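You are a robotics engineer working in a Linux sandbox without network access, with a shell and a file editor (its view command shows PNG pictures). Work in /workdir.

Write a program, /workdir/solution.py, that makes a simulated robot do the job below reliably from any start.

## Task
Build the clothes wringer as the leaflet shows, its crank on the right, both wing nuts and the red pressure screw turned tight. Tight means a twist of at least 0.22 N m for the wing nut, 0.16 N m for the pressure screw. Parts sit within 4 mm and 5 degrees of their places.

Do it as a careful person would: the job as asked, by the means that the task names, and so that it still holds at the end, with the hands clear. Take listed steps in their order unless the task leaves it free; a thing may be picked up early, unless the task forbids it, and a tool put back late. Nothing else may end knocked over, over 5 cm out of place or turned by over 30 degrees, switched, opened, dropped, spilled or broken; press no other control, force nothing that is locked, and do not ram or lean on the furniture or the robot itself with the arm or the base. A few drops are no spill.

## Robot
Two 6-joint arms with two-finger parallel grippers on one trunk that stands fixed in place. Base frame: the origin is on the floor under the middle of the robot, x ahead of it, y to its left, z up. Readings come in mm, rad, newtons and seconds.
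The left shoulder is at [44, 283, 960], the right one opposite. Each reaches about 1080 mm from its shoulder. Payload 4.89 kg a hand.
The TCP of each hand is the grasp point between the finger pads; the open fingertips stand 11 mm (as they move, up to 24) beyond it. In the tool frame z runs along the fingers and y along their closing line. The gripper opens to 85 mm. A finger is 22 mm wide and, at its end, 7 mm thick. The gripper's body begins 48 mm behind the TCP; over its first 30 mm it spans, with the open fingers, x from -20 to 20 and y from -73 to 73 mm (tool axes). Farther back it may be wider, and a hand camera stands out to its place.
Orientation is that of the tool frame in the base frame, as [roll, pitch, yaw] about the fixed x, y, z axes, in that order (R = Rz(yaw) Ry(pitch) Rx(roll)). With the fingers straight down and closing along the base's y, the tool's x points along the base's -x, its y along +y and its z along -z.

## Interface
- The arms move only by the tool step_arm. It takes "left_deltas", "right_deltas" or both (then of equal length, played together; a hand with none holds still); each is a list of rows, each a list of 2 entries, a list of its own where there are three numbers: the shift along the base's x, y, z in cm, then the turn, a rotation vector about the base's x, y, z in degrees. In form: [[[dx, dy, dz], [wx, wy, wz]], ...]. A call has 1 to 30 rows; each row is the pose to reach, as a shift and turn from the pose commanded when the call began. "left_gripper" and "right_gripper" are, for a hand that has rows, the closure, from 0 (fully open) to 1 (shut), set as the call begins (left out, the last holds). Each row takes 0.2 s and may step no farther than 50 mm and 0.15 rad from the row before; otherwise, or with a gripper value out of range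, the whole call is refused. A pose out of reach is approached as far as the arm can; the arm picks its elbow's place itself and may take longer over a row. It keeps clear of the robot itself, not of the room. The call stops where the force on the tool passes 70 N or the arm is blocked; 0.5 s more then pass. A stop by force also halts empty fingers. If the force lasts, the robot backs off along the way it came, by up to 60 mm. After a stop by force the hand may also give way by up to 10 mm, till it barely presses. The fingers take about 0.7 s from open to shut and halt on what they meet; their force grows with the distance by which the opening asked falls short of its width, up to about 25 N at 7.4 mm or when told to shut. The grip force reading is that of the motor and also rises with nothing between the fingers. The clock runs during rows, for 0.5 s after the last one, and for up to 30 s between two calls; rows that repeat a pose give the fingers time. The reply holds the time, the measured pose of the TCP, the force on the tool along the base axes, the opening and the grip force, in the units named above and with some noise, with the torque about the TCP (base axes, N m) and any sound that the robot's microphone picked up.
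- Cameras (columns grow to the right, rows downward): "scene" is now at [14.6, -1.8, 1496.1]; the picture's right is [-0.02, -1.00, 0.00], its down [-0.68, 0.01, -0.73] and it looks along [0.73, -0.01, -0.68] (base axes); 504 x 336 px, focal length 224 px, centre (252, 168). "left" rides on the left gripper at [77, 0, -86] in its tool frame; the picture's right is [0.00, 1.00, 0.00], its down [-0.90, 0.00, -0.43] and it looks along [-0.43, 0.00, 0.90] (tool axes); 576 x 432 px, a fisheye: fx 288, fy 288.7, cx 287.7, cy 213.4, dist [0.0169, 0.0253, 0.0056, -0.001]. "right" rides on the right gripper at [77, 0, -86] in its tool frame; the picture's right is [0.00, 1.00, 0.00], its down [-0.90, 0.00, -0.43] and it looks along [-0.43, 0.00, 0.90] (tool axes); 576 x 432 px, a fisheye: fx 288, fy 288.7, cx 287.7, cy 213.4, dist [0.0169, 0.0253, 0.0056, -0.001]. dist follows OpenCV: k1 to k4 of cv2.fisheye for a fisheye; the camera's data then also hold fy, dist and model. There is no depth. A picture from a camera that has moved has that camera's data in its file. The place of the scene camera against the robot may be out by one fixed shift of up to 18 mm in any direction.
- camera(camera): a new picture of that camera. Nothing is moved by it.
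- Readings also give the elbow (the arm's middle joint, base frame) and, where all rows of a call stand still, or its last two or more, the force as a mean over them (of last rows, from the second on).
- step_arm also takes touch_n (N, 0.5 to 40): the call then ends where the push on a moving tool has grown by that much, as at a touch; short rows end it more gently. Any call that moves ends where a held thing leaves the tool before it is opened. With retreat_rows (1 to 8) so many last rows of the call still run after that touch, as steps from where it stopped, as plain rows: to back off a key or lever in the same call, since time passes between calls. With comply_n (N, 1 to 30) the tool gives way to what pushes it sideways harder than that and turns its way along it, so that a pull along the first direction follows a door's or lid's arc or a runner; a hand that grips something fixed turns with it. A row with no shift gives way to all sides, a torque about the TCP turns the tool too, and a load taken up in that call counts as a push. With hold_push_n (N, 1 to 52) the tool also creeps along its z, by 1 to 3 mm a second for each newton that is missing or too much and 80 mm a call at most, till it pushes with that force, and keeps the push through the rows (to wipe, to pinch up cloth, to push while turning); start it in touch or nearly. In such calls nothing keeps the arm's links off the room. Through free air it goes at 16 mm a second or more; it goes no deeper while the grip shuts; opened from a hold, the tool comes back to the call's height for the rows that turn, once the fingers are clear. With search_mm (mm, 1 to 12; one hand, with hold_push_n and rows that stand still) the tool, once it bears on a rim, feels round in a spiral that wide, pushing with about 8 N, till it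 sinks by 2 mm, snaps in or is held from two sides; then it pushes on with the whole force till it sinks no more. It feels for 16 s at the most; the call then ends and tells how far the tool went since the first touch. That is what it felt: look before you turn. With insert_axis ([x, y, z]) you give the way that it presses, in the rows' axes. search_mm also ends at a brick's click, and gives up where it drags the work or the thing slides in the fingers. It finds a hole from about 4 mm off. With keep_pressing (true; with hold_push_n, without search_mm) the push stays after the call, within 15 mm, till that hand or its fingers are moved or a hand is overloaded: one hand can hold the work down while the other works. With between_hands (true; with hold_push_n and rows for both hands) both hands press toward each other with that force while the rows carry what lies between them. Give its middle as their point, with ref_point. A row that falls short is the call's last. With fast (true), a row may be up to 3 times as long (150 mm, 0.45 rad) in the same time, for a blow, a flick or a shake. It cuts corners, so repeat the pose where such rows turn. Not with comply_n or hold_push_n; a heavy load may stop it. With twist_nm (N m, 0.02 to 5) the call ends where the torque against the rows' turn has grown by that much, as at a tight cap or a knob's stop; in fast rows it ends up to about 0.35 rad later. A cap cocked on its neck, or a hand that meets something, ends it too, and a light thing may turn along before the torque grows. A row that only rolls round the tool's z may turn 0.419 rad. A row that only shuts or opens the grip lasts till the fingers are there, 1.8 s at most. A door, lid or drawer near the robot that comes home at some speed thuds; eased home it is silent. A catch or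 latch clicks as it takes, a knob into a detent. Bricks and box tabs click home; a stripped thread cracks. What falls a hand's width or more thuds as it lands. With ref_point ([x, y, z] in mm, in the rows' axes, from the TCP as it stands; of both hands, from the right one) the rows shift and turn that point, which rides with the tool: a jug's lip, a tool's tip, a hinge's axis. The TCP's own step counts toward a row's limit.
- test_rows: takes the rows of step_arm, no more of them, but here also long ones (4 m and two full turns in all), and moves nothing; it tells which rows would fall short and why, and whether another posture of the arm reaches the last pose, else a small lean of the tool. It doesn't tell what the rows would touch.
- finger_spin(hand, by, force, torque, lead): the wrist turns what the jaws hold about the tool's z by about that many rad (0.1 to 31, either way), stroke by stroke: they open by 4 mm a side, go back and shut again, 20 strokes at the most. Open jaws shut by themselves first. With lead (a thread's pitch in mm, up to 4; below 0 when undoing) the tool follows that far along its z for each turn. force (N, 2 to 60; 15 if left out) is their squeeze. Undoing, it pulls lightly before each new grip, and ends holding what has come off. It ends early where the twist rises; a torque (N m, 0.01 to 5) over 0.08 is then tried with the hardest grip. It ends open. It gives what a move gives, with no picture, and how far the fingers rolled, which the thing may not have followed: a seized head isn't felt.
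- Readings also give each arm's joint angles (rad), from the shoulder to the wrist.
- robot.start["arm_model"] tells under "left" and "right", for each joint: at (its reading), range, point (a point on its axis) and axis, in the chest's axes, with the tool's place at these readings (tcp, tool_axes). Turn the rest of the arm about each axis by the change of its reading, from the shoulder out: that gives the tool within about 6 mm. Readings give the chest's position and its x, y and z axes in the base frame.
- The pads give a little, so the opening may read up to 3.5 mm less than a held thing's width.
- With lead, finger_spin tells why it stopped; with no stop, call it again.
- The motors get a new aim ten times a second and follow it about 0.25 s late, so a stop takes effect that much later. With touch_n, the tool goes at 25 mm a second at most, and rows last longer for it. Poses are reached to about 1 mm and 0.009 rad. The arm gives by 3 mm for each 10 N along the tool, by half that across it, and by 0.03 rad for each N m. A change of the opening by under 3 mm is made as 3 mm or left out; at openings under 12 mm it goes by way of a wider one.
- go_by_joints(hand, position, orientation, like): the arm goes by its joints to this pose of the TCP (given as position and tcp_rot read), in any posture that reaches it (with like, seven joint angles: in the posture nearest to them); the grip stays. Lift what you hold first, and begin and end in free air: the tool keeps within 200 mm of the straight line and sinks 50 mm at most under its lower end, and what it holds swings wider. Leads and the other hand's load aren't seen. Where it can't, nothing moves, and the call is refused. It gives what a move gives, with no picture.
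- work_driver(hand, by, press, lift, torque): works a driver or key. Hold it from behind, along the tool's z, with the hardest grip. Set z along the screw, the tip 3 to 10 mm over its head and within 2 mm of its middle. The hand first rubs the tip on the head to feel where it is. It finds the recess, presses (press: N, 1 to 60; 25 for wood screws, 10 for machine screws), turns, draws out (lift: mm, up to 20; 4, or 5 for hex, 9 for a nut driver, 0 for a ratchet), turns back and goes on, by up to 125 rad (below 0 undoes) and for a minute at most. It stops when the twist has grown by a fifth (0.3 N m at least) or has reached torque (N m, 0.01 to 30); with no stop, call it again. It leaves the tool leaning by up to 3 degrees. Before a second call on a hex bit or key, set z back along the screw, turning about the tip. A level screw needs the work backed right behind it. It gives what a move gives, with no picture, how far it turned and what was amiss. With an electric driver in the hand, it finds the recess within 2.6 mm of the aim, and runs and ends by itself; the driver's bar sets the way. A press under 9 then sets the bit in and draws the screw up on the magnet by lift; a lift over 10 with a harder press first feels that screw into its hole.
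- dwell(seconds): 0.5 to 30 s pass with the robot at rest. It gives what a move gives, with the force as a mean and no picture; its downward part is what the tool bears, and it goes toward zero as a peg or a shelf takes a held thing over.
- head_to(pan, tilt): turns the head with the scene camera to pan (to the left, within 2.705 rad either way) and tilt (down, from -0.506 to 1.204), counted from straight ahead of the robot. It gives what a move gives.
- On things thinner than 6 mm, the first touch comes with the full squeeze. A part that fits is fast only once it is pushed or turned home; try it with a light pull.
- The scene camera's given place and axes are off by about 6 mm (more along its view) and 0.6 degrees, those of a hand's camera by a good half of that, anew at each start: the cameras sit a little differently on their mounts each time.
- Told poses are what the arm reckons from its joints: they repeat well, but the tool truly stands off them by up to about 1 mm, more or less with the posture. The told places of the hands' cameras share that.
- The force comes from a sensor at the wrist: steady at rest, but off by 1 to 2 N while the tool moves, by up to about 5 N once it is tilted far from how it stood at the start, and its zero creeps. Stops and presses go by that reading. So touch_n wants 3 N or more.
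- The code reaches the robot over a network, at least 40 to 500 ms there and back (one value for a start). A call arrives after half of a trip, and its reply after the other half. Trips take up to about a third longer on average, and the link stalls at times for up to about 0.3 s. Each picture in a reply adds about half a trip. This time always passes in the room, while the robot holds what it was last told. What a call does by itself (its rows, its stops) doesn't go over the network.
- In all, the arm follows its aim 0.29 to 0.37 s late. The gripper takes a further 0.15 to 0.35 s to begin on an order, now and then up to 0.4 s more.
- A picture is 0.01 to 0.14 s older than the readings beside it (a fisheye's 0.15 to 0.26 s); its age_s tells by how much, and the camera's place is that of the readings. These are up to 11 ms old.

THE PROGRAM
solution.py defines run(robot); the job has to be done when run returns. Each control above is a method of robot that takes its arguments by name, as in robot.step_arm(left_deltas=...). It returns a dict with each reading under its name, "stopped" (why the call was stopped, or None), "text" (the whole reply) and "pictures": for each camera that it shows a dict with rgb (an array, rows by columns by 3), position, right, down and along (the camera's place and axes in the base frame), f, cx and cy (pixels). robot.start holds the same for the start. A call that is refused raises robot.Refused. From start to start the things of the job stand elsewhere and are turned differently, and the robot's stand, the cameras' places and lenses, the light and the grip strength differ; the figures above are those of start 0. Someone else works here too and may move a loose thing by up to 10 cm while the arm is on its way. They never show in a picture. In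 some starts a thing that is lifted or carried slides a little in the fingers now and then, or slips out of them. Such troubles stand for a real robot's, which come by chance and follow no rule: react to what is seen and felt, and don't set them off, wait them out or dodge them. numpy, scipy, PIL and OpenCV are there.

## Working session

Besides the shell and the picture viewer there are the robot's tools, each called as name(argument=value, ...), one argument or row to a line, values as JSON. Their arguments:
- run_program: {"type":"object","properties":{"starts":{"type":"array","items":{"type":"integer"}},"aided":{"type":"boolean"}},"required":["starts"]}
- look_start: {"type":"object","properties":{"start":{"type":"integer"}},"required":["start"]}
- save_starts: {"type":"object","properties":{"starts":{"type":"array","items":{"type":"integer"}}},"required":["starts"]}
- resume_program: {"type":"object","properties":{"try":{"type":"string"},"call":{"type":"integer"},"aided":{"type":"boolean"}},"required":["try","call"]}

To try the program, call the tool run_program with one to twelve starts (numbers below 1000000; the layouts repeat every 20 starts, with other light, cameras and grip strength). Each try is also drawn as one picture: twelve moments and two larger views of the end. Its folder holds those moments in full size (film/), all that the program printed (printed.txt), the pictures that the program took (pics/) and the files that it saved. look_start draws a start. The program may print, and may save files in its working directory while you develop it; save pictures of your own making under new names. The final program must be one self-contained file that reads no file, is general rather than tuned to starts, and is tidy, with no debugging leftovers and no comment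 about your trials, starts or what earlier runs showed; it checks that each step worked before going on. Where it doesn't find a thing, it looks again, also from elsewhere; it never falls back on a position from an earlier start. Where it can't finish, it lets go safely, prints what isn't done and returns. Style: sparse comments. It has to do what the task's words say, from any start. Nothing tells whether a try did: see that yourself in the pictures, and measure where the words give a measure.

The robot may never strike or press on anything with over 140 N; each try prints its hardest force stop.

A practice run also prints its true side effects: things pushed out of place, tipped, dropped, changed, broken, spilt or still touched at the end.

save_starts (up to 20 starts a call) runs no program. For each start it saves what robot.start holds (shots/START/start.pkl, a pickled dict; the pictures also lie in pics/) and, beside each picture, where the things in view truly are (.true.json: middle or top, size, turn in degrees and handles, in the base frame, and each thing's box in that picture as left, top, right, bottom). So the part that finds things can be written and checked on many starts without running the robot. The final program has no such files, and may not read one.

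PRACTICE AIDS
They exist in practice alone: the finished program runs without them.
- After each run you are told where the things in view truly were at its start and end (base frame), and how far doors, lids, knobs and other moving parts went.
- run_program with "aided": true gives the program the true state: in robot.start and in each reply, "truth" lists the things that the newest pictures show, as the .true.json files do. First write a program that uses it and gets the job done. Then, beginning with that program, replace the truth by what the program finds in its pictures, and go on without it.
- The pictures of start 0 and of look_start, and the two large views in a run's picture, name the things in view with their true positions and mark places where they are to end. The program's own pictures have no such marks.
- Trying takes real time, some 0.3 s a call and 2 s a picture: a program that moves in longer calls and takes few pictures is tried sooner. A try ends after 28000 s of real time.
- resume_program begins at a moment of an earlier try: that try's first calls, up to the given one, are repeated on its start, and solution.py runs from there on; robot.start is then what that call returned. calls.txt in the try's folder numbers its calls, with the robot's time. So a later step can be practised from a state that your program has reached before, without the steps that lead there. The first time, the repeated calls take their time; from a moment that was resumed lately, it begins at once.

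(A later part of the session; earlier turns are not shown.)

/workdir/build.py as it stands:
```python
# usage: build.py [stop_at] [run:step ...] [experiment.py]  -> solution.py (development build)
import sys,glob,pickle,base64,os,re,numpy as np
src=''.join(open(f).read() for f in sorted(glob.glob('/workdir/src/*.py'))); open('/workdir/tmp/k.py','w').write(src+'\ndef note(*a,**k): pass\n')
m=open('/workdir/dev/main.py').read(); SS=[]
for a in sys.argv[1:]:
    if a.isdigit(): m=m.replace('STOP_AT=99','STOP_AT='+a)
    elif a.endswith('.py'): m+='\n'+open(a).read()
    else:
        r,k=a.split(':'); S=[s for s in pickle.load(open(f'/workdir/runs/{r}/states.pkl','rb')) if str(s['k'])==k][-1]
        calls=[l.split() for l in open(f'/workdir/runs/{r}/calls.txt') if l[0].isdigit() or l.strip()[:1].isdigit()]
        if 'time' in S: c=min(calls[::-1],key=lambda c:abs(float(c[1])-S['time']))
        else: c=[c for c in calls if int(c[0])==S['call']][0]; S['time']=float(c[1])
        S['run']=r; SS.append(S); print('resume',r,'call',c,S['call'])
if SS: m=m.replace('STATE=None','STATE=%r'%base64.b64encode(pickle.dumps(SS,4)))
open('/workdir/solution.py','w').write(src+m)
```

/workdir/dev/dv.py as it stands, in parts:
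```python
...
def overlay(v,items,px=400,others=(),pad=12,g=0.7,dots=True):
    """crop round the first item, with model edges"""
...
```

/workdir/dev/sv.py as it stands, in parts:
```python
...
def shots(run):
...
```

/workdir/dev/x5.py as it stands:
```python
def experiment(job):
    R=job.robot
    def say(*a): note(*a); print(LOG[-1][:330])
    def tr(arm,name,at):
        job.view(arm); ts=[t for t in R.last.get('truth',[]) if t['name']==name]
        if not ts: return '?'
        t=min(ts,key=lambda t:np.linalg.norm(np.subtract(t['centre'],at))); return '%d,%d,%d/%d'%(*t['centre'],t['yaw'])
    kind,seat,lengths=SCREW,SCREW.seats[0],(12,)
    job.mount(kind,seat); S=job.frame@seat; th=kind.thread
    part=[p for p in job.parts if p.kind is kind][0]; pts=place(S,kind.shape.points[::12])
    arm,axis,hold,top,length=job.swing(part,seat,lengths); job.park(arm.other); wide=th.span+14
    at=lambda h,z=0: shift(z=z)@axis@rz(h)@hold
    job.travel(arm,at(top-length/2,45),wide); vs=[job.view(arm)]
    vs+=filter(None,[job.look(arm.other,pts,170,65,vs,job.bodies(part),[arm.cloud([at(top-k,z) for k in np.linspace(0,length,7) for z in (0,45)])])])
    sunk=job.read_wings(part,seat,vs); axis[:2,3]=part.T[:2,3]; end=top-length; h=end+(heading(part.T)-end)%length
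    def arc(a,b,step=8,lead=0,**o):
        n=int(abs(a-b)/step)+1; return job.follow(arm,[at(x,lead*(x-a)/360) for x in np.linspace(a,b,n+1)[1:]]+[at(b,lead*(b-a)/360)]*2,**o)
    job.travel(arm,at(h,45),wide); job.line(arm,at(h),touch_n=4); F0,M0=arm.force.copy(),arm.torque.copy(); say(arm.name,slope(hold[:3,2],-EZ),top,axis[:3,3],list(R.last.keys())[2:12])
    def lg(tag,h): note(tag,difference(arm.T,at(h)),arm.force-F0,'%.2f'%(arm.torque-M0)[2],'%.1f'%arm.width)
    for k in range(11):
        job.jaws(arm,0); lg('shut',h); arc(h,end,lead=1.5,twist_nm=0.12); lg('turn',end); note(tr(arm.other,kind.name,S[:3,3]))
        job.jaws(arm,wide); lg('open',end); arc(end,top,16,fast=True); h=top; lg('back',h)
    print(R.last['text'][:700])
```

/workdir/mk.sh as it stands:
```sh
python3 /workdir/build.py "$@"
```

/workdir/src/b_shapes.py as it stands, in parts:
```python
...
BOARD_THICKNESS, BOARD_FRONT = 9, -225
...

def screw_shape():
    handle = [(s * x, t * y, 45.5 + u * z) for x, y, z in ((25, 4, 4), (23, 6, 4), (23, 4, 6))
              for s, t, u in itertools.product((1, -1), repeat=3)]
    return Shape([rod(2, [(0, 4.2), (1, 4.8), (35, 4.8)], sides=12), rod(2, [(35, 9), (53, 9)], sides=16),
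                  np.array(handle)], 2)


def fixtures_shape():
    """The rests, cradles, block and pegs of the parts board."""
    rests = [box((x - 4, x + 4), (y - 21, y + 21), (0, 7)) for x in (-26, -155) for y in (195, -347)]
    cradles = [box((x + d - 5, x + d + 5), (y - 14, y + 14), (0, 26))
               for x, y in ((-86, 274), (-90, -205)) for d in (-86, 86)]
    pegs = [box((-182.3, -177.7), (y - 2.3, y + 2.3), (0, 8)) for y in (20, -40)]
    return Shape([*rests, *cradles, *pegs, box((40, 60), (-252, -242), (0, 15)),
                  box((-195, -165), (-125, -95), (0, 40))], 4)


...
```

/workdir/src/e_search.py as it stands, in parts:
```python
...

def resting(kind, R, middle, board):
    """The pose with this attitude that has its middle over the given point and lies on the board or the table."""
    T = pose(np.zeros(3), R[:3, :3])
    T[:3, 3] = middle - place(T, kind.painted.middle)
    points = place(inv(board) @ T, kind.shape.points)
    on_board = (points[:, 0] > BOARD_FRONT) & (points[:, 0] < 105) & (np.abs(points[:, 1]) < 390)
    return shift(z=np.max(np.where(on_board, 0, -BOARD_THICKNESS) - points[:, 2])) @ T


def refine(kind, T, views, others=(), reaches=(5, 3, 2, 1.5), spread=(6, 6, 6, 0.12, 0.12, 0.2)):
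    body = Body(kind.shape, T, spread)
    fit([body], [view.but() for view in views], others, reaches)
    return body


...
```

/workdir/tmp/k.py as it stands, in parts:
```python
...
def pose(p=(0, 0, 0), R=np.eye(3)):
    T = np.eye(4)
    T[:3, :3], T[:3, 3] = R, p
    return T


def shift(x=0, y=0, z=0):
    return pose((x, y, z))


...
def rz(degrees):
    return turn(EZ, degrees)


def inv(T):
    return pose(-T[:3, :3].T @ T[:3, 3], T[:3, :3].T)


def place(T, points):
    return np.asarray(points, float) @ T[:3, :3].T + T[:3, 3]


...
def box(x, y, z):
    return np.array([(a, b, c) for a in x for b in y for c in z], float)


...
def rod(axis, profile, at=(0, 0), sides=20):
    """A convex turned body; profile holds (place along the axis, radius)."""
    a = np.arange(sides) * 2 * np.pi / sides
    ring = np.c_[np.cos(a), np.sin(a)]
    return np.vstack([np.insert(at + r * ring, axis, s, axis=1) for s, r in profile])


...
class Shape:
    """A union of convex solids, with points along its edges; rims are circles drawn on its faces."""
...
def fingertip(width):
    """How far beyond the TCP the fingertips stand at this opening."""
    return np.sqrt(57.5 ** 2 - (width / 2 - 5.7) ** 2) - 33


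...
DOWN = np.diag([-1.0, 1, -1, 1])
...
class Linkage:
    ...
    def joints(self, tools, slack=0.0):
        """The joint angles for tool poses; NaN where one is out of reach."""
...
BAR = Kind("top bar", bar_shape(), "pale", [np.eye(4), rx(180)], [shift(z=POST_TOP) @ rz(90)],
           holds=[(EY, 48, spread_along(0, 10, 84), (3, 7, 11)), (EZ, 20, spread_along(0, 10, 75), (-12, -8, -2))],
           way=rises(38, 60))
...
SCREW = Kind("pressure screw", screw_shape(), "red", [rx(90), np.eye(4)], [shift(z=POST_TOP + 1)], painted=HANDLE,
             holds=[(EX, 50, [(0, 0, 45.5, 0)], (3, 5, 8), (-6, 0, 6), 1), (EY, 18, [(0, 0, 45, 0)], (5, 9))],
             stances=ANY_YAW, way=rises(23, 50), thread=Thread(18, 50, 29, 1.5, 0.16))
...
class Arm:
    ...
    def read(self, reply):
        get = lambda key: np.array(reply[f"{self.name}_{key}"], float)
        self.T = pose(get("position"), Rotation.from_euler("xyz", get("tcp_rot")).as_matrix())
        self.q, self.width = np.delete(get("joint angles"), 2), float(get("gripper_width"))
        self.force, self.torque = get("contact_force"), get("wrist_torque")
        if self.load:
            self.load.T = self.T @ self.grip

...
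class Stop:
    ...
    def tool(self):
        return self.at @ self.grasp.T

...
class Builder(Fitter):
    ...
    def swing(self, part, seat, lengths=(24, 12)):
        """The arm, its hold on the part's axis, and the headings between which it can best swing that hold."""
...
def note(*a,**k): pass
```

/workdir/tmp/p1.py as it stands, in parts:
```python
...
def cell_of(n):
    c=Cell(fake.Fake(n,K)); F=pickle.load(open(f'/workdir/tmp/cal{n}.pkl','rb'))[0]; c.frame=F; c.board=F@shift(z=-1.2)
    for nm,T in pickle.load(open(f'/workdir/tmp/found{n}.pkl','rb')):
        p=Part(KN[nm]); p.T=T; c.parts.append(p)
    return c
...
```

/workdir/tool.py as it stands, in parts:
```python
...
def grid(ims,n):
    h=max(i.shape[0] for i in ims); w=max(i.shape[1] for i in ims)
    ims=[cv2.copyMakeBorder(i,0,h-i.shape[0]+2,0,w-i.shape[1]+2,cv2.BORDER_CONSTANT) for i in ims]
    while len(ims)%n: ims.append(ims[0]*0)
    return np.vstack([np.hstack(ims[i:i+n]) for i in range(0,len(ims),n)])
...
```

resume_program(
  try="014_start15",
  call=610,
  aided=true,
)

```text
start 15: the program ran to its end; ended at 1512 s after 145 calls; force stops 0; side effects: none; picture: runs/019_start15/film.png
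truly, at the start (base frame, mm): wringer frame middle [785.0, 40.0, 855.0], turned -90.0 degrees; drip pan middle [728.0, 393.0, 756.0], turned 179.0 degrees; wooden bearing middle [570.0, 159.0, 760.0], turned -81.0 degrees; brass bearing middle [622.0, -107.0, 763.0], turned 1.0 degrees; wooden bearing middle [543.0, 34.0, 751.0], turned 64.0 degrees; brass bearing middle [537.0, -115.0, 754.0], turned 92.0 degrees; crank roller middle [729.0, -192.0, 771.0], turned 0.0 degrees; plain roller middle [700.0, 314.0, 771.0], turned 0.0 degrees; leaf spring middle [678.0, -271.0, 761.0], turned -177.0 degrees; top bar middle [695.0, 235.0, 766.0], turned 0.0 degrees; feed board middle [687.0, -377.0, 750.0], turned 180.0 degrees; wing nut middle [631.0, 60.0, 755.0], turned -30.0 degrees; wing nut middle [605.0, 0.0, 759.0], turned 0.0 degrees; pressure screw middle [569.0, -57.0, 758.0], turned 169.0 degrees; red mailer left inner wall middle [690.0, -458.0, 741.0], turned to 0.0 degrees (shut 90.0, open 0.0); wringer parts board middle [725.0, 40.0, 764.0], turned -90.0 degrees
truly, at the end (base frame, mm): wringer frame middle [785.0, 41.0, 855.0], turned -90.0 degrees; drip pan middle [786.0, 40.0, 778.0], turned 90.0 degrees; wooden bearing middle [786.0, 151.0, 830.0], turned -90.0 degrees; brass bearing middle [787.0, 150.0, 882.0], turned -90.0 degrees; wooden bearing middle [786.0, -69.0, 830.0], turned 90.0 degrees; brass bearing middle [786.0, -70.0, 882.0], turned 90.0 degrees; crank roller middle [781.0, 11.0, 809.0], turned -90.0 degrees; plain roller middle [787.0, 41.0, 873.0], turned 90.0 degrees; leaf spring middle [786.0, 40.0, 908.0], turned -90.0 degrees; top bar middle [786.0, 41.0, 939.0], turned 89.0 degrees; feed board middle [687.0, -377.0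, 750.0], turned 180.0 degrees; wing nut middle [631.0, 60.0, 755.0], turned -30.0 degrees; wing nut middle [605.0, 0.0, 759.0], turned 0.0 degrees; pressure screw middle [786.0, 41.0, 954.0], turned -148.0 degrees; wringer parts board middle [725.0, 40.0, 764.0], turned -90.0 degrees; leaflet middle [1040.0, 210.0, 873.0], turned -92.0 degrees
truly, parts that move: red mailer left inner wall turns from 90 (shut) to 0 (open) degrees: 0 at the start, 0 to 0 on the way, 0 at the end; red mailer left front ear turns from 90 (shut) to 0 (open) degrees: -0 at the start, -0 to -0 on the way, -0 at the end; red mailer left outer wall turns from 90 (shut) to 0 (open) degrees: -0 at the start, -0 to -0 on the way, -0 at the end; red mailer front wall turns from 90 (shut) to 0 (open) degrees: 0 at the start, 0 to 0 on the way, 0 at the end
700 1400s left 0.00 -150.00 (786.4 40.8 958.7) (time left_position left_tcp_rot left_contact_force left_wrist_torque left_gripper_width left_grip_force left_joint angles left_elbow right_position)
time: 1512.0
left_position: [786.1, 39.9, 983.1]
left_tcp_rot: [3.14, 0.002, -2.623]
left_contact_force: [0.0, -0.3, -0.3]
left_mean force: [-0.02, -0.31, -0.39]
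left_wrist_torque: [0.06, 0.01, 0.0]
left_gripper_width: 63.9
left_grip_force: 0.1
left_joint angles: [0.319, 0.843, 0.0, 0.773, 1.616, 1.574, 0.838]
left_elbow: [359.1, 314.0, 1243.1]
right_position: [711.1, 18.3, 961.1]
right_tcp_rot: [-1.88, -0.833, -0.869]
right_contact_force: [3.1, 3.1, 1.2]
right_mean force: [3.16, 2.77, 1.24]
right_wrist_torque: [-0.12, 0.16, -0.21]
right_gripper_width: 84.9
right_grip_force: 0.0
right_joint angles: [0.4, 0.824, 0.0, 1.777, 3.965, 1.501, -2.442]
right_elbow: [345.2, -292.2, 1249.0]
left joint
reached step 9 time 1512.0 setbacks 1
```

```bash
cd /workdir; tail -56 runs/019_start15/log.txt | sed -E 's/^[0-9]+ [0-9]+s //; s/-0\.0\b/0/g; s/\b0\.0\b/0/g' | paste -sd' \n' | cut -c1-140
```

```text
left 0.00 -150.00 (786.4 40.8 958.7) (time left_position left_tcp_rot left_contact_force left_wrist_torque left_gripper_width left_grip_forc
turn (-0.1 -0.2 0.4 0.1 0 -0.1) (0 -0.1 2.0) 0.02 49.9 786,41,957/31
open (-0.4 -0.3 -0.7 0.1 0 -0.1) (-0.1 0 -0.1) 0.00 63.9 back (0.4 0.9 0.1 0.1 0.2 -0.2) (-0.2 -0.5 -0.6) -0.01 63.9
shut (0.3 0.9 0.2 0.1 0.2 -0.2) (-0.3 -0.3 -0.4) -0.01 17.7 turn (0.1 -0.8 -0.2 0 0 -0.1) (-0.2 -0.2 -0.6) 0.01 17.7
786,41,957/-59 open (0.1 -0.8 -0.2 0 0 -0.1) (0.1 0.2 -0.3) -0.01 63.5
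back (0.2 0.4 -0.2 0 0 0) (0 -0.3 -0.8) 0.01 63.5 shut (0.2 0.3 0.1 0 -0.1 -0.1) (0.3 -0.3 -0.8) 0.00 49.9
turn (-0.5 -0.3 -0.2 -0.1 0 0.1) (-0.9 -0.8 -0.6) 0.00 49.9 786,41,957/-149
open (-0.5 -0.3 -0.2 -0.1 0 0.1) (-0.4 -0.6 -0.7) 0.00 63.9 back (0.5 0.6 -0.1 0 -0.1 0.2) (-0.3 -0.4 -0.4) -0.01 63.9
shut (0.5 0.6 -0.1 0 -0.1 0.1) (-0.2 -0.6 -0.2) -0.01 18.0 turn (-0.2 -0.4 -0.4 -0.1 0 0.2) (-0.6 -0.5 0.1) 0.00 18.0
786,41,956/121 open (-0.2 -0.5 -0.4 -0.1 0 0.2) (-0.1 -0.1 -0.1) -0.01 63.9
back (-0.4 0.4 -0.4 0.1 0.2 -0.3) (-0.2 -0.3 -1.2) -0.01 63.9 shut (-0.3 0.4 -0.2 0.1 0.2 -0.4) (-0.2 -0.4 -1.0) -0.01 49.9
turn (0.1 -0.3 -0.4 0.3 0.3 0.1) (-0.8 0.1 -0.9) -0.02 49.9 786,41,956/32
open (0.1 -0.3 -0.4 0.3 0.3 0.1) (-0.6 0.2 -1.0) -0.01 63.9 back (0.2 0.1 0 0.1 -0.4 0.2) (-0.5 -0.7 -0.3) 0.00 63.9
shut (0.2 0.1 0 0.1 -0.4 0.2) (-0.5 -0.7 -0.4) -0.01 18.0 turn (0.3 0.1 -0.4 0 0 -0.1) (-1.0 -0.6 -0.3) -0.01 18.0
786,41,955/-58 open (0.3 0.1 -0.3 -0.1 -0.1 -0.1) (-0.5 -0.2 -0.5) -0.02 63.9
back (-0.8 0.1 0.3 -0.2 0.2 -0.1) (-0.6 0.1 -0.6) 0.00 63.9 shut (-0.9 0.2 0.5 -0.2 0.2 -0.2) (-0.3 0 -0.4) 0.00 49.9
turn (0.2 0.1 0.1 0.3 0.1 0.1) (-0.4 0.2 2.4) 0.03 49.9 787,40,955/-148
open (0.4 0 -0.5 0.3 0.1 0) (-0.1 0.1 -0.6) -0.01 63.9 back (0.3 -0.4 0.3 0.1 -0.4 0.1) (0.3 0.2 -1.0) 0.00 63.9
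shut (0.3 -0.4 0.4 0.1 -0.4 0.1) (0.1 0.1 -0.9) 0.00 18.0 turn (-0.2 0 0 0 0 0.2) (-0.7 0.1 2.4) 0.03 18.0
786,41,955/122 open (-0.5 0.1 -0.7 0 0 0.1) (-0.6 -0.6 -0.8) -0.01 64.5
back (0.5 0 0 0.1 0 0.2) (-0.4 -0.8 -0.8) -0.01 64.5 shut (0.5 0 0.3 0.1 0 0.1) (-0.6 -0.6 -0.7) -0.01 49.9
turn (-0.2 0.2 -0.4 0 -0.1 0.1) (-0.5 0.4 -0.5) -0.01 49.9 786,41,954/31
open (-0.2 0.1 -0.4 0 -0.1 0.1) (-0.4 -0.4 -0.6) -0.01 63.9 back (-0.2 0.1 -0.4 -0.2 -0.1 -0.1) (-0.7 -0.3 -0.8) -0.01 63.9
shut (-0.2 0.1 -0.3 -0.2 -0.1 -0.1) (-0.8 -0.6 -0.4) -0.01 18.0 turn (0.3 0 -0.7 0 0.1 0.1) (-0.4 0.2 -0.8) 0.00 18.0
786,41,954/-58 open (0.2 0 -0.7 0 0.1 0.1) (-0.3 0 -0.4) 0.00 64.5
back (0.3 0.1 0.2 0 0.4 -0.1) (-0.4 0 -0.7) -0.01 64.5 shut (0.2 0.1 0.4 0 0.4 -0.2) (-0.7 -0.1 -0.6) -0.01 50.5
turn (0.1 0.2 0 0.1 0 0.1) (-0.5 0 -0.7) 0.01 50.5 786,41,954/-148
open (0.1 0.2 0 -0.1 -0.1 0.2) (-0.3 -0.6 -0.7) -0.01 63.9 back (-0.3 -0.9 0 0.1 -0.1 -0.3) (-0.3 -0.4 -0.9) -0.01 63.9
```

```bash
cd /workdir && export OMP_NUM_THREADS=1 OPENBLAS_NUM_THREADS=1 && python3 - <<'E'
s=open('dev/x5.py').read()
s=s.replace("arm,axis,hold,top,length=job.swing(part,seat,lengths);","arm,axis,hold,top,length=job.swing(part,seat,lengths); arm=job.arms[1]; top=-112.5; hold=shift(z=6)@DOWN@shift(0,0,6-fingertip(18));  hold=min([hold,hold@rz(180)],key=lambda H:np.nan_to_num(np.abs(arm.linkage.joints([axis@rz(top-k)@H for k in (0,45,90)])[:,5]).max(),nan=9));")
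s=s.replace("lead=1.5,twist_nm=0.12); lg('turn',end); note(tr(arm.other,kind.name,S[:3,3]))","lead=2,twist_nm=0.12); lg('turn',end); k%8 or note(tr(arm.other,kind.name,S[:3,3]),arm.q*1)")
s=s.replace("range(11)","range(17)").replace("    print(R.last['text'][:700])\n","").replace(",list(R.last.keys())[2:12]","")
open('dev/x5.py','w').write(s)
E
./mk.sh 9 014_start9:9 014_start15:9 dev/x5.py
```

```text
resume 014_start9 call ['599', '1053.6', 's', 'camera'] 599
resume 014_start15 call ['610', '1232.9', 's', 'camera'] 610
```

resume_program(
  try="014_start15",
  call=610,
  aided=true,
)

```text
start 15: the program ran to its end; ended at 1339 s after 53 calls; force stops 0; side effects: none; picture: runs/020_start15/film.png
truly, at the start (base frame, mm): wringer frame middle [785.0, 40.0, 855.0], turned -90.0 degrees; drip pan middle [728.0, 393.0, 756.0], turned 179.0 degrees; wooden bearing middle [570.0, 159.0, 760.0], turned -81.0 degrees; brass bearing middle [622.0, -107.0, 763.0], turned 1.0 degrees; wooden bearing middle [543.0, 34.0, 751.0], turned 64.0 degrees; brass bearing middle [537.0, -115.0, 754.0], turned 92.0 degrees; crank roller middle [729.0, -192.0, 771.0], turned 0.0 degrees; plain roller middle [700.0, 314.0, 771.0], turned 0.0 degrees; leaf spring middle [678.0, -271.0, 761.0], turned -177.0 degrees; top bar middle [695.0, 235.0, 766.0], turned 0.0 degrees; feed board middle [687.0, -377.0, 750.0], turned 180.0 degrees; wing nut middle [631.0, 60.0, 755.0], turned -30.0 degrees; wing nut middle [605.0, 0.0, 759.0], turned 0.0 degrees; pressure screw middle [569.0, -57.0, 758.0], turned 169.0 degrees; red mailer left inner wall middle [690.0, -458.0, 741.0], turned to 0.0 degrees (shut 90.0, open 0.0); wringer parts board middle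 [725.0, 40.0, 764.0], turned -90.0 degrees
truly, at the end (base frame, mm): wringer frame middle [785.0, 41.0, 855.0], turned -90.0 degrees; drip pan middle [786.0, 40.0, 778.0], turned 90.0 degrees; wooden bearing middle [786.0, 151.0, 830.0], turned -90.0 degrees; brass bearing middle [787.0, 150.0, 882.0], turned -90.0 degrees; crank roller middle [781.0, 11.0, 809.0], turned -90.0 degrees; plain roller middle [787.0, 41.0, 873.0], turned 90.0 degrees; leaf spring middle [787.0, 40.0, 908.0], turned -90.0 degrees; top bar middle [787.0, 40.0, 939.0], turned 90.0 degrees; feed board middle [687.0, -377.0, 750.0], turned 180.0 degrees; wing nut middle [631.0, 60.0, 755.0], turned -30.0 degrees; wing nut middle [605.0, 0.0, 759.0], turned 0.0 degrees; pressure screw middle [787.0, 40.0, 957.0], turned 105.0 degrees; wringer parts board middle [725.0, 40.0, 764.0], turned -90.0 degrees; leaflet middle [1040.0, 210.0, 873.0], turned -92.0 degrees
truly, parts that move: red mailer left inner wall turns from 90 (shut) to 0 (open) degrees: 0 at the start, 0 to 0 on the way, 0 at the end
663 1338s FAILED there is no free way for the arm
reached step 9 time 1338.4 setbacks 0
```

```bash
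cd /workdir; grep -E "turn|,.*/|reply|FAIL" runs/020_start15/log.txt | sed -E 's/^[0-9]+ [0-9]+s //; s/-0\.0\b/0/g; s/\b0\.0\b/0/g' | cut -c1-140
```

```text
FAILED there is no free way for the arm
```

```bash
cd /workdir && export OMP_NUM_THREADS=1 OPENBLAS_NUM_THREADS=1 && grep -E "#[0-9]+" runs/019_start15/log.txt | cut -c1-100 | tail -7; python3 - <<'E'
import sys; sys.path[:0]=['/workdir/dev']
from sv import *
S=shots('019_start15'); ims=[]
for k in (-1,-3):
    for v in S[k]['views']:
        for d in (False,True): ims.append(dv.overlay(v,S[k]['bodies'][:1],250,pad=8,dots=d))
cv2.imwrite('tmp/a.png',tool.grid(ims,6))
E
```

```text
632 1285s measure 0.40 345.05 (0.5 -0.4 0.4 0.6 -0.1 0.4) (0.4 0.5 0.2) 0.53 6.96 (0.0 0.1 -0.0 -0.0
638 1295s measure 0.39 537.55 (0.3 -0.2 0.5 0.1 -0.7 -0.0) (0.4 0.4 0.2) 0.47 15.07 (0.0 0.6 -0.1 -0
647 1308s measure 0.39 535.31 (0.2 -0.1 -1.5 0.3 1.4 -0.2) (0.4 0.5 0.2) 0.44 15.18 (-0.1 0.7 -0.1 -
679 1356s measure 0.44 366.53 (-0.0 0.0 0.1 -0.5 0.3 0.2) (0.5 0.5 0.2) 0.59 4.04 (0.1 0.0 0.0 0.0 -
685 1365s measure 0.41 548.57 (1.3 0.7 -3.2 -0.6 3.6 0.0) (0.4 0.4 0.2) 0.48 12.17 (0.2 0.2 -0.0 0.0
693 1376s confirm 0.41 311.42 1.74 2.50 (0.0 -0.4 0.4 -1.5 -2.0 -1.1) #7
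698 1394s wings 0.34 326.84 (0.4 0.4 0.1 -0.0 -0.2 43.8) #8
```

View /workdir/tmp/a.png

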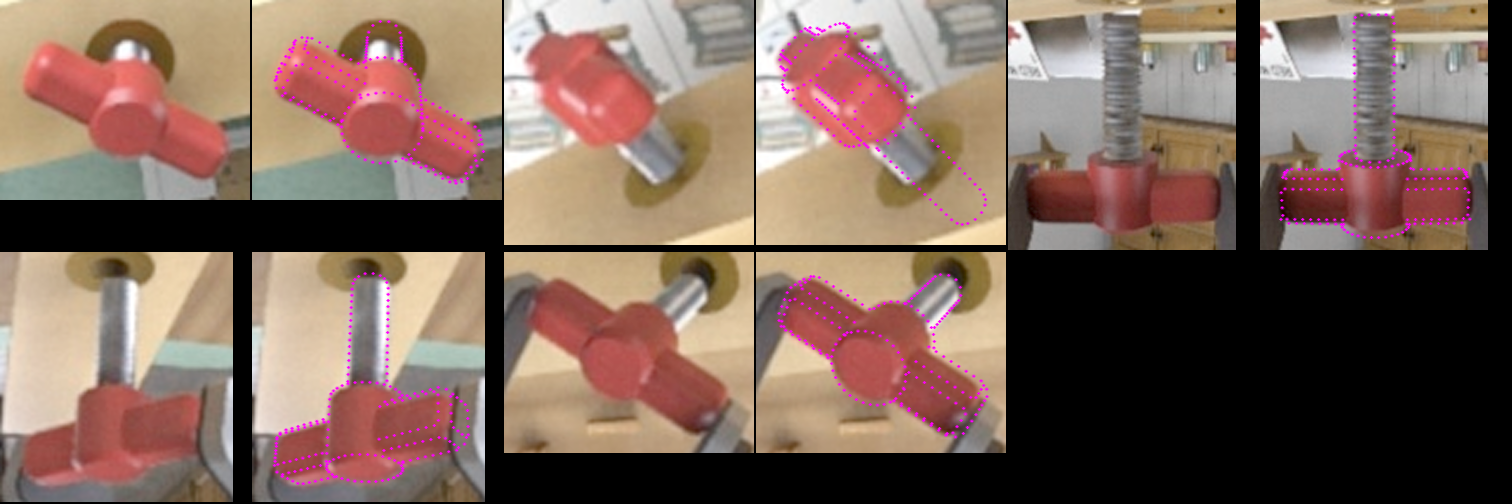

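```bash
cd /workdir && export OMP_NUM_THREADS=1 OPENBLAS_NUM_THREADS=1
python3 - <<'E'
s=open('src/b_shapes.py').read()
a=s.index('def screw_shape'); b=s.index('def fixtures_shape')
s=s[:a]+'''def screw_shape():
    ball = rod(0, [(3 * np.sin(a), 3 * np.cos(a)) for a in np.radians([-75, -45, -15, 15, 45, 75])], sides=12)
    handle = (box((-22.1, 22.1), (-3, 3), (42.5, 48.5))[:, None] + ball).reshape(-1, 3)
    return Shape([rod(2, [(0, 4.2), (1, 4.8), (35, 4.8)], sides=12), rod(2, [(35, 8.8), (52.4, 8.8)], sides=16),
                  handle[ConvexHull(handle).vertices]], 2)


'''+s[b:]
open('src/b_shapes.py','w').write(s)
s=open('src/e_search.py').read()
a=s.index('def resting'); b=s.index('def refine')
s=s[:a]+'''def sunken(kind, T, board):
    """How far a part at this pose reaches into the board or the table."""
    points = place(inv(board) @ T, kind.shape.points)
    on_board = (points[:, 0] > BOARD_FRONT + 1.5) & (points[:, 0] < 105) & (np.abs(points[:, 1]) < 388.5)
    return np.max(np.where(on_board, 0, -BOARD_THICKNESS) - points[:, 2])


def resting(kind, R, middle, board):
    """The pose with this attitude that has its middle over the given point and lies on the board or the table."""
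    T = pose(np.zeros(3), R[:3, :3])
    T[:3, 3] = middle - place(T, kind.painted.middle)
    return shift(z=sunken(kind, T, board)) @ T


'''+s[b:]
open('src/e_search.py','w').write(s)
s=open('tmp/p1.py').read()
s=s.replace("p.T=T; c.parts","p.T=shift(z=np.clip(sunken(p.kind,T,c.board),0,4))@T; c.parts")
open('tmp/p1.py','w').write(s)
E
./mk.sh; python3 - <<'E'
import sys; sys.path[:0]=['/workdir/dev']
from sv import *
print(len(SCREW.shape.points),len(SCREW.shape.planes))
S=shots('019_start15')
for k in (-1,-2,-3,-4,-5,-6):
    b=refine(SCREW,S[k]['bodies'][0][1],S[k]['views'],[(BAR.shape,shift(786,40.5,929)@rz(90))],(3,2,1.5)); print('%.2f'%b.support,end=' ')
E
echo; (python3 tmp/p1.py 2 4 5 6 7 wi pr > tmp/o1 & python3 tmp/p1.py 10 12 14 16 18 19 wi pr >tmp/o2; wait); cat tmp/o1 tmp/o2
```

```text
864 126
0.43 0.45 0.49 0.44 0.50 0.39 
2 wi:S2.7 r27>r90 | wi:NONE | pr:S2.0 l1>l90
4 wi:NONE | wi:S2.7 r28>r90 | pr:S2.3 l16>l90
5 wi:S2.9 r24>r90 | wi:S2.0 r32>r30 | pr:S4.5 r17>r90
6 wi:NONE | wi:S2.8 r25>r90 | pr:S1.9 r3>r90
7 wi:S2.9 l25>l90 | wi:S4.7 l85>l75 | pr:NONE
10 wi:S2.9 l7>l90 | wi:NONE | pr:B5.3 r17>r15
12 wi:NONE | wi:S2.8 l26>l90 | pr:S2.0 r7>r90
14 wi:S3.3 r57>r60 | wi:S4.1 r29>r60 | pr:S3.5 r21>r90
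16 wi:NONE | wi:S5.0 r13>r105 | pr:S3.9 l22>l90
18 wi:S3.0 r25>r90 | wi:NONE | pr:S2.5 l4>l90
19 wi:S3.8 l53>l60 | wi:NONE | pr:S4.8 r14>r75
```

```bash
cd /workdir; ls; ls src dev tmp | head -100; wc -l src/*.py
```

```text
build.py
dev
kin.py
mk.sh
pics
runs
shots
solution.py
src
start0
tmp
tool.py
truth.py
up.py
dev:
collect.py
ds.py
dv.py
e1.py
e2.py
e3.py
e4.py
fake.py
gr.py
lg.sh
m1.py
m2.py
m3.py
m4.py
main.py
shapes.py
sv.py
t1.py
t2.py
x0.py
x1.py
x2.py
x3.py
x4.py
x5.py

src:
a_geom.py
b_shapes.py
c_vision.py
d_kin.py
e_kinds.py
e_search.py
f_cell.py
g_plan.py
h_hands.py
i_threads.py

tmp:
a.png
b.png
c.png
c1.py
c1_a.pkl
c1_b.pkl
c2.py
c3.py
c4.py
c5.py
c6.py
cal0.pkl
cal1.pkl
cal10.pkl
cal11.pkl
cal12.pkl
cal13.pkl
cal14.pkl
cal15.pkl
cal16.pkl
cal17.pkl
cal18.pkl
cal19.pkl
cal2.pkl
cal3.pkl
cal4.pkl
cal5.pkl
cal6.pkl
cal7.pkl
cal8.pkl
cal9.pkl
cols.pkl
data.pkl
dry.py
f1.py
found0.pkl
found1.pkl
found10.pkl
found11.pkl
found12.pkl
found13.pkl
found14.pkl
found15.pkl
found16.pkl
found17.pkl
found18.pkl
found19.pkl
found2.pkl
found3.pkl
found4.pkl
found5.pkl
found6.pkl
found7.pkl
found8.pkl
found9.pkl
gt0.pkl
gt1.pkl
gt10.pkl
gt11.pkl
gt12.pkl
  185 src/a_geom.py
  142 src/b_shapes.py
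  209 src/c_vision.py
  154 src/d_kin.py
   97 src/e_kinds.py
  236 src/e_search.py
  167 src/f_cell.py
  213 src/g_plan.py
  323 src/h_hands.py
   49 src/i_threads.py
 1775 total
```

```bash
cd /workdir; cat src/f_cell.py
```

```text
# ---------------------------------------------------------------- the robot and what it knows of the table

OPEN = 85
AIMS = np.array([rz(azimuth) @ ry(-lean) @ DOWN @ rz(roll) for lean in (5, 20, 35, 50, 65, 80)
                 for azimuth in range(0, 360, 90 if lean < 10 else 20) for roll in range(0, 360, 45)])


class Setback(Exception):
    """A step went wrong and has to be thought over."""


class Part:
    def __init__(self, kind):
        self.kind, self.shape = kind, kind.shape
        self.T, self.seated, self.views, self.failed = None, False, [], []

    @property
    def middle(self):
        return place(self.T, self.shape.middle)


class Arm:
    def __init__(self, name, side, start):
        self.name, self.side = name, side
        self.linkage = Linkage(side, np.add(start["chest position"], start["arm_model"][name]["point"][0]))
        self.home = shift(500, side * 440, 1080) @ DOWN
        self.mount, self.load, self.grip, self.other, self.way_out = np.eye(4), None, None, None, []
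        self.read(start)
        self.parked = self.cloud([self.home])

    def read(self, reply):
        get = lambda key: np.array(reply[f"{self.name}_{key}"], float)
        self.T = pose(get("position"), Rotation.from_euler("xyz", get("tcp_rot")).as_matrix())
        self.q, self.width = np.delete(get("joint angles"), 2), float(get("gripper_width"))
        self.force, self.torque = get("contact_force"), get("wrist_torque")
        if self.load:
            self.load.T = self.T @ self.grip

    def hand(self, width=None):
        """The spheres of the hand and its load, in the tool's axes."""
        spheres = hand_spheres(round(self.width if width is None else width))
        return np.vstack([spheres, carried(self.grip, self.load.shape.spheres)[0]]) if self.load else spheres

    def cloud(self, poses=()):
        qs = self.linkage.joints(poses, 0.1) if len(poses) else self.q
        return Cloud(self.linkage.spheres(qs, self.hand()).reshape(-1, 4)), np.eye(4)

    def blocker(self):
        return hand_shape(round(self.width)), self.T


class Cell:
    def __init__(self, robot):
        self.robot = robot
        self.arms = [Arm("left", 1, robot.start), Arm("right", -1, robot.start)]
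        self.arms[0].other, self.arms[1].other = self.arms[::-1]
        self.board, self.frame, self.parts = None, None, []

    def bodies(self, *without):
        """The frame and the parts, as pairs of shape and pose."""
        return [(FRAME, self.frame)] + [(p.shape, p.T) for p in self.parts if p.T is not None and p not in without]

    def obstacles(self, *without):
        if self.frame is None:
            return [(TRUNK, np.eye(4))]
        held = [arm.load for arm in self.arms]
        return ([(shape, self.board) for shape in (TABLE, BOARD, FIXTURES, KEEP_OUT)] + [(TRUNK, np.eye(4))]
                + self.bodies(*without, *held))

    def surroundings(self, arm):
        """What an arm keeps clear of on its free ways."""
        return self.obstacles() + [arm.other.cloud()] + ([] if self.board is None else [(LAYER, self.board)])

    def follow(self, arm, poses, width=None, **options):
        """Plays tool poses as rows; returns whether a touch or a twist ended them early."""
        base = arm.T
        if width is not None:
            options[arm.name + "_gripper"] = float(np.clip(1 - width / 85.3, 0, 1))
        for k in range(0, len(poses), 30):
            steps = [difference(T, base) for T in poses[k:k + 30]]
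            rows = [[(d[:3] / 10).tolist(), np.degrees(d[3:]).tolist()] for d in steps]
            try:
                reply = self.robot.step_arm(**{arm.name + "_deltas": rows}, **options)
            except self.robot.Refused as error:
                raise Setback(f"a move was refused: {error}")
            for each in self.arms:
                each.read(reply)
            stopped = reply["stopped"] or ""
            if "left the tool" in stopped:
                raise Setback("the part slipped out of the fingers")
            if "asked" in stopped:
                return True
            if stopped or "out of reach" in reply["text"]:
                raise Setback(stopped or "a pose was out of reach")
            base = poses[k:k + 30][-1]
        return False

    def line(self, arm, goal, pace=30, **options):
        """Moves the tool straight to the goal, by pace mm a row."""
        mm, degrees = apart(goal, arm.T)
        count = int(max(mm / pace, degrees / 7)) + 1
        return self.follow(arm, [blend(arm.T, goal, (k + 1) / count) for k in range(count)] + [goal], **options)

    def run(self, arm, goals, **options):
        return any(self.line(arm, goal, **options) for goal in goals)

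    def settle(self, arm, goal):
        for _ in range(3):
            mm, degrees = apart(goal, arm.T)
            if mm < 0.25 and degrees < 0.12:
                break
            self.line(arm, goal, 10)

    def jaws(self, arm, width):
        self.follow(arm, [arm.T], width)

    def path_to(self, arm, goal, width=None):
        q = arm.linkage.joints(goal, 0.05)
        if np.isnan(q).any():
            return None
        hand = np.unique(np.vstack([arm.hand(), arm.hand(width)]), axis=0)
        return find_path(arm.linkage, arm.q, q, hand, self.surroundings(arm))

    def travel(self, arm, goal, width=None, path=None):
        path = self.path_to(arm, goal, width) if path is None else path
        if path is None:
            raise Setback("there is no free way for the arm")
        self.follow(arm, timed(arm.linkage, path) + [goal], width)

    def park(self, arm):
        if apart(arm.T, arm.home)[0] > 20:
            self.travel(arm, arm.home)

    def view(self, arm):
        picture = self.robot.camera(camera=arm.name)["pictures"][arm.name]
        return View(picture, arm.name, arm.mount, [(each.width, each.T) for each in (arm, arm.other)])

    def look(self, arm, points, distance, lean=25, unlike=(), hiders=(), shun=(), width=OPEN):
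        """Takes a picture of the points from about this distance and lean, and from another side than the
        views in unlike. Returns None where the arm finds no such place."""
        centre, tools, reaches = points.mean(0), np.tile(AIMS @ ry(18), (3, 1, 1)), np.repeat((1, 1.3, 1.7), len(AIMS))
        sights = np.tile(AIMS[:, :3, 2], (3, 1))
        tools[:, :3, 3] = centre - distance * reaches[:, None] * sights - tools[:, :3, :3] @ LENS
        qs = arm.linkage.joints(tools, -0.05)
        costs = 0.5 * np.abs(qs - arm.q).max(1) + strain(qs) + np.abs(slope(sights, -EZ) - lean) / 25 + 4 * (reaches - 1)
        for view in unlike:
            costs += np.maximum(50 - slope(sights, centre - view.eye), 0) / 15
            costs += np.maximum(60 - slope(tools[:, :3, 1], view.T[:3, 0]), 0) / 60 * (view.name == arm.name)
        options = [(costs[k], qs[k], tools[k]) for k in np.argsort(costs)[:np.isfinite(costs).sum()]]
        obstacles, hand, rated = self.surroundings(arm) + list(shun), arm.hand(width), []
        for cost, q, T in options:
            if len(rated) > 4 and cost > sorted(r[0] for r in rated)[2]:
                break
            if clearance(arm.linkage.spheres(q, hand), obstacles, 18)[0] >= 18:
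                eye = place(T, LENS)
                seen = unit(points - eye) @ T[:3, :3] @ SIGHT > 0.72
                for shape, at in [(hand_shape(width), T), arm.other.blocker(), *hiders]:
                    seen &= ~shape.blocks(place(inv(at), eye), place(inv(at), points))
                rated.append((cost + 6 * (1 - seen.mean()), T))
        for _, T in sorted(rated, key=lambda r: r[0])[:6]:
            path = self.path_to(arm, T, width)
            if path is not None:
                self.travel(arm, T, width, path)
                return self.view(arm)
        return None
```

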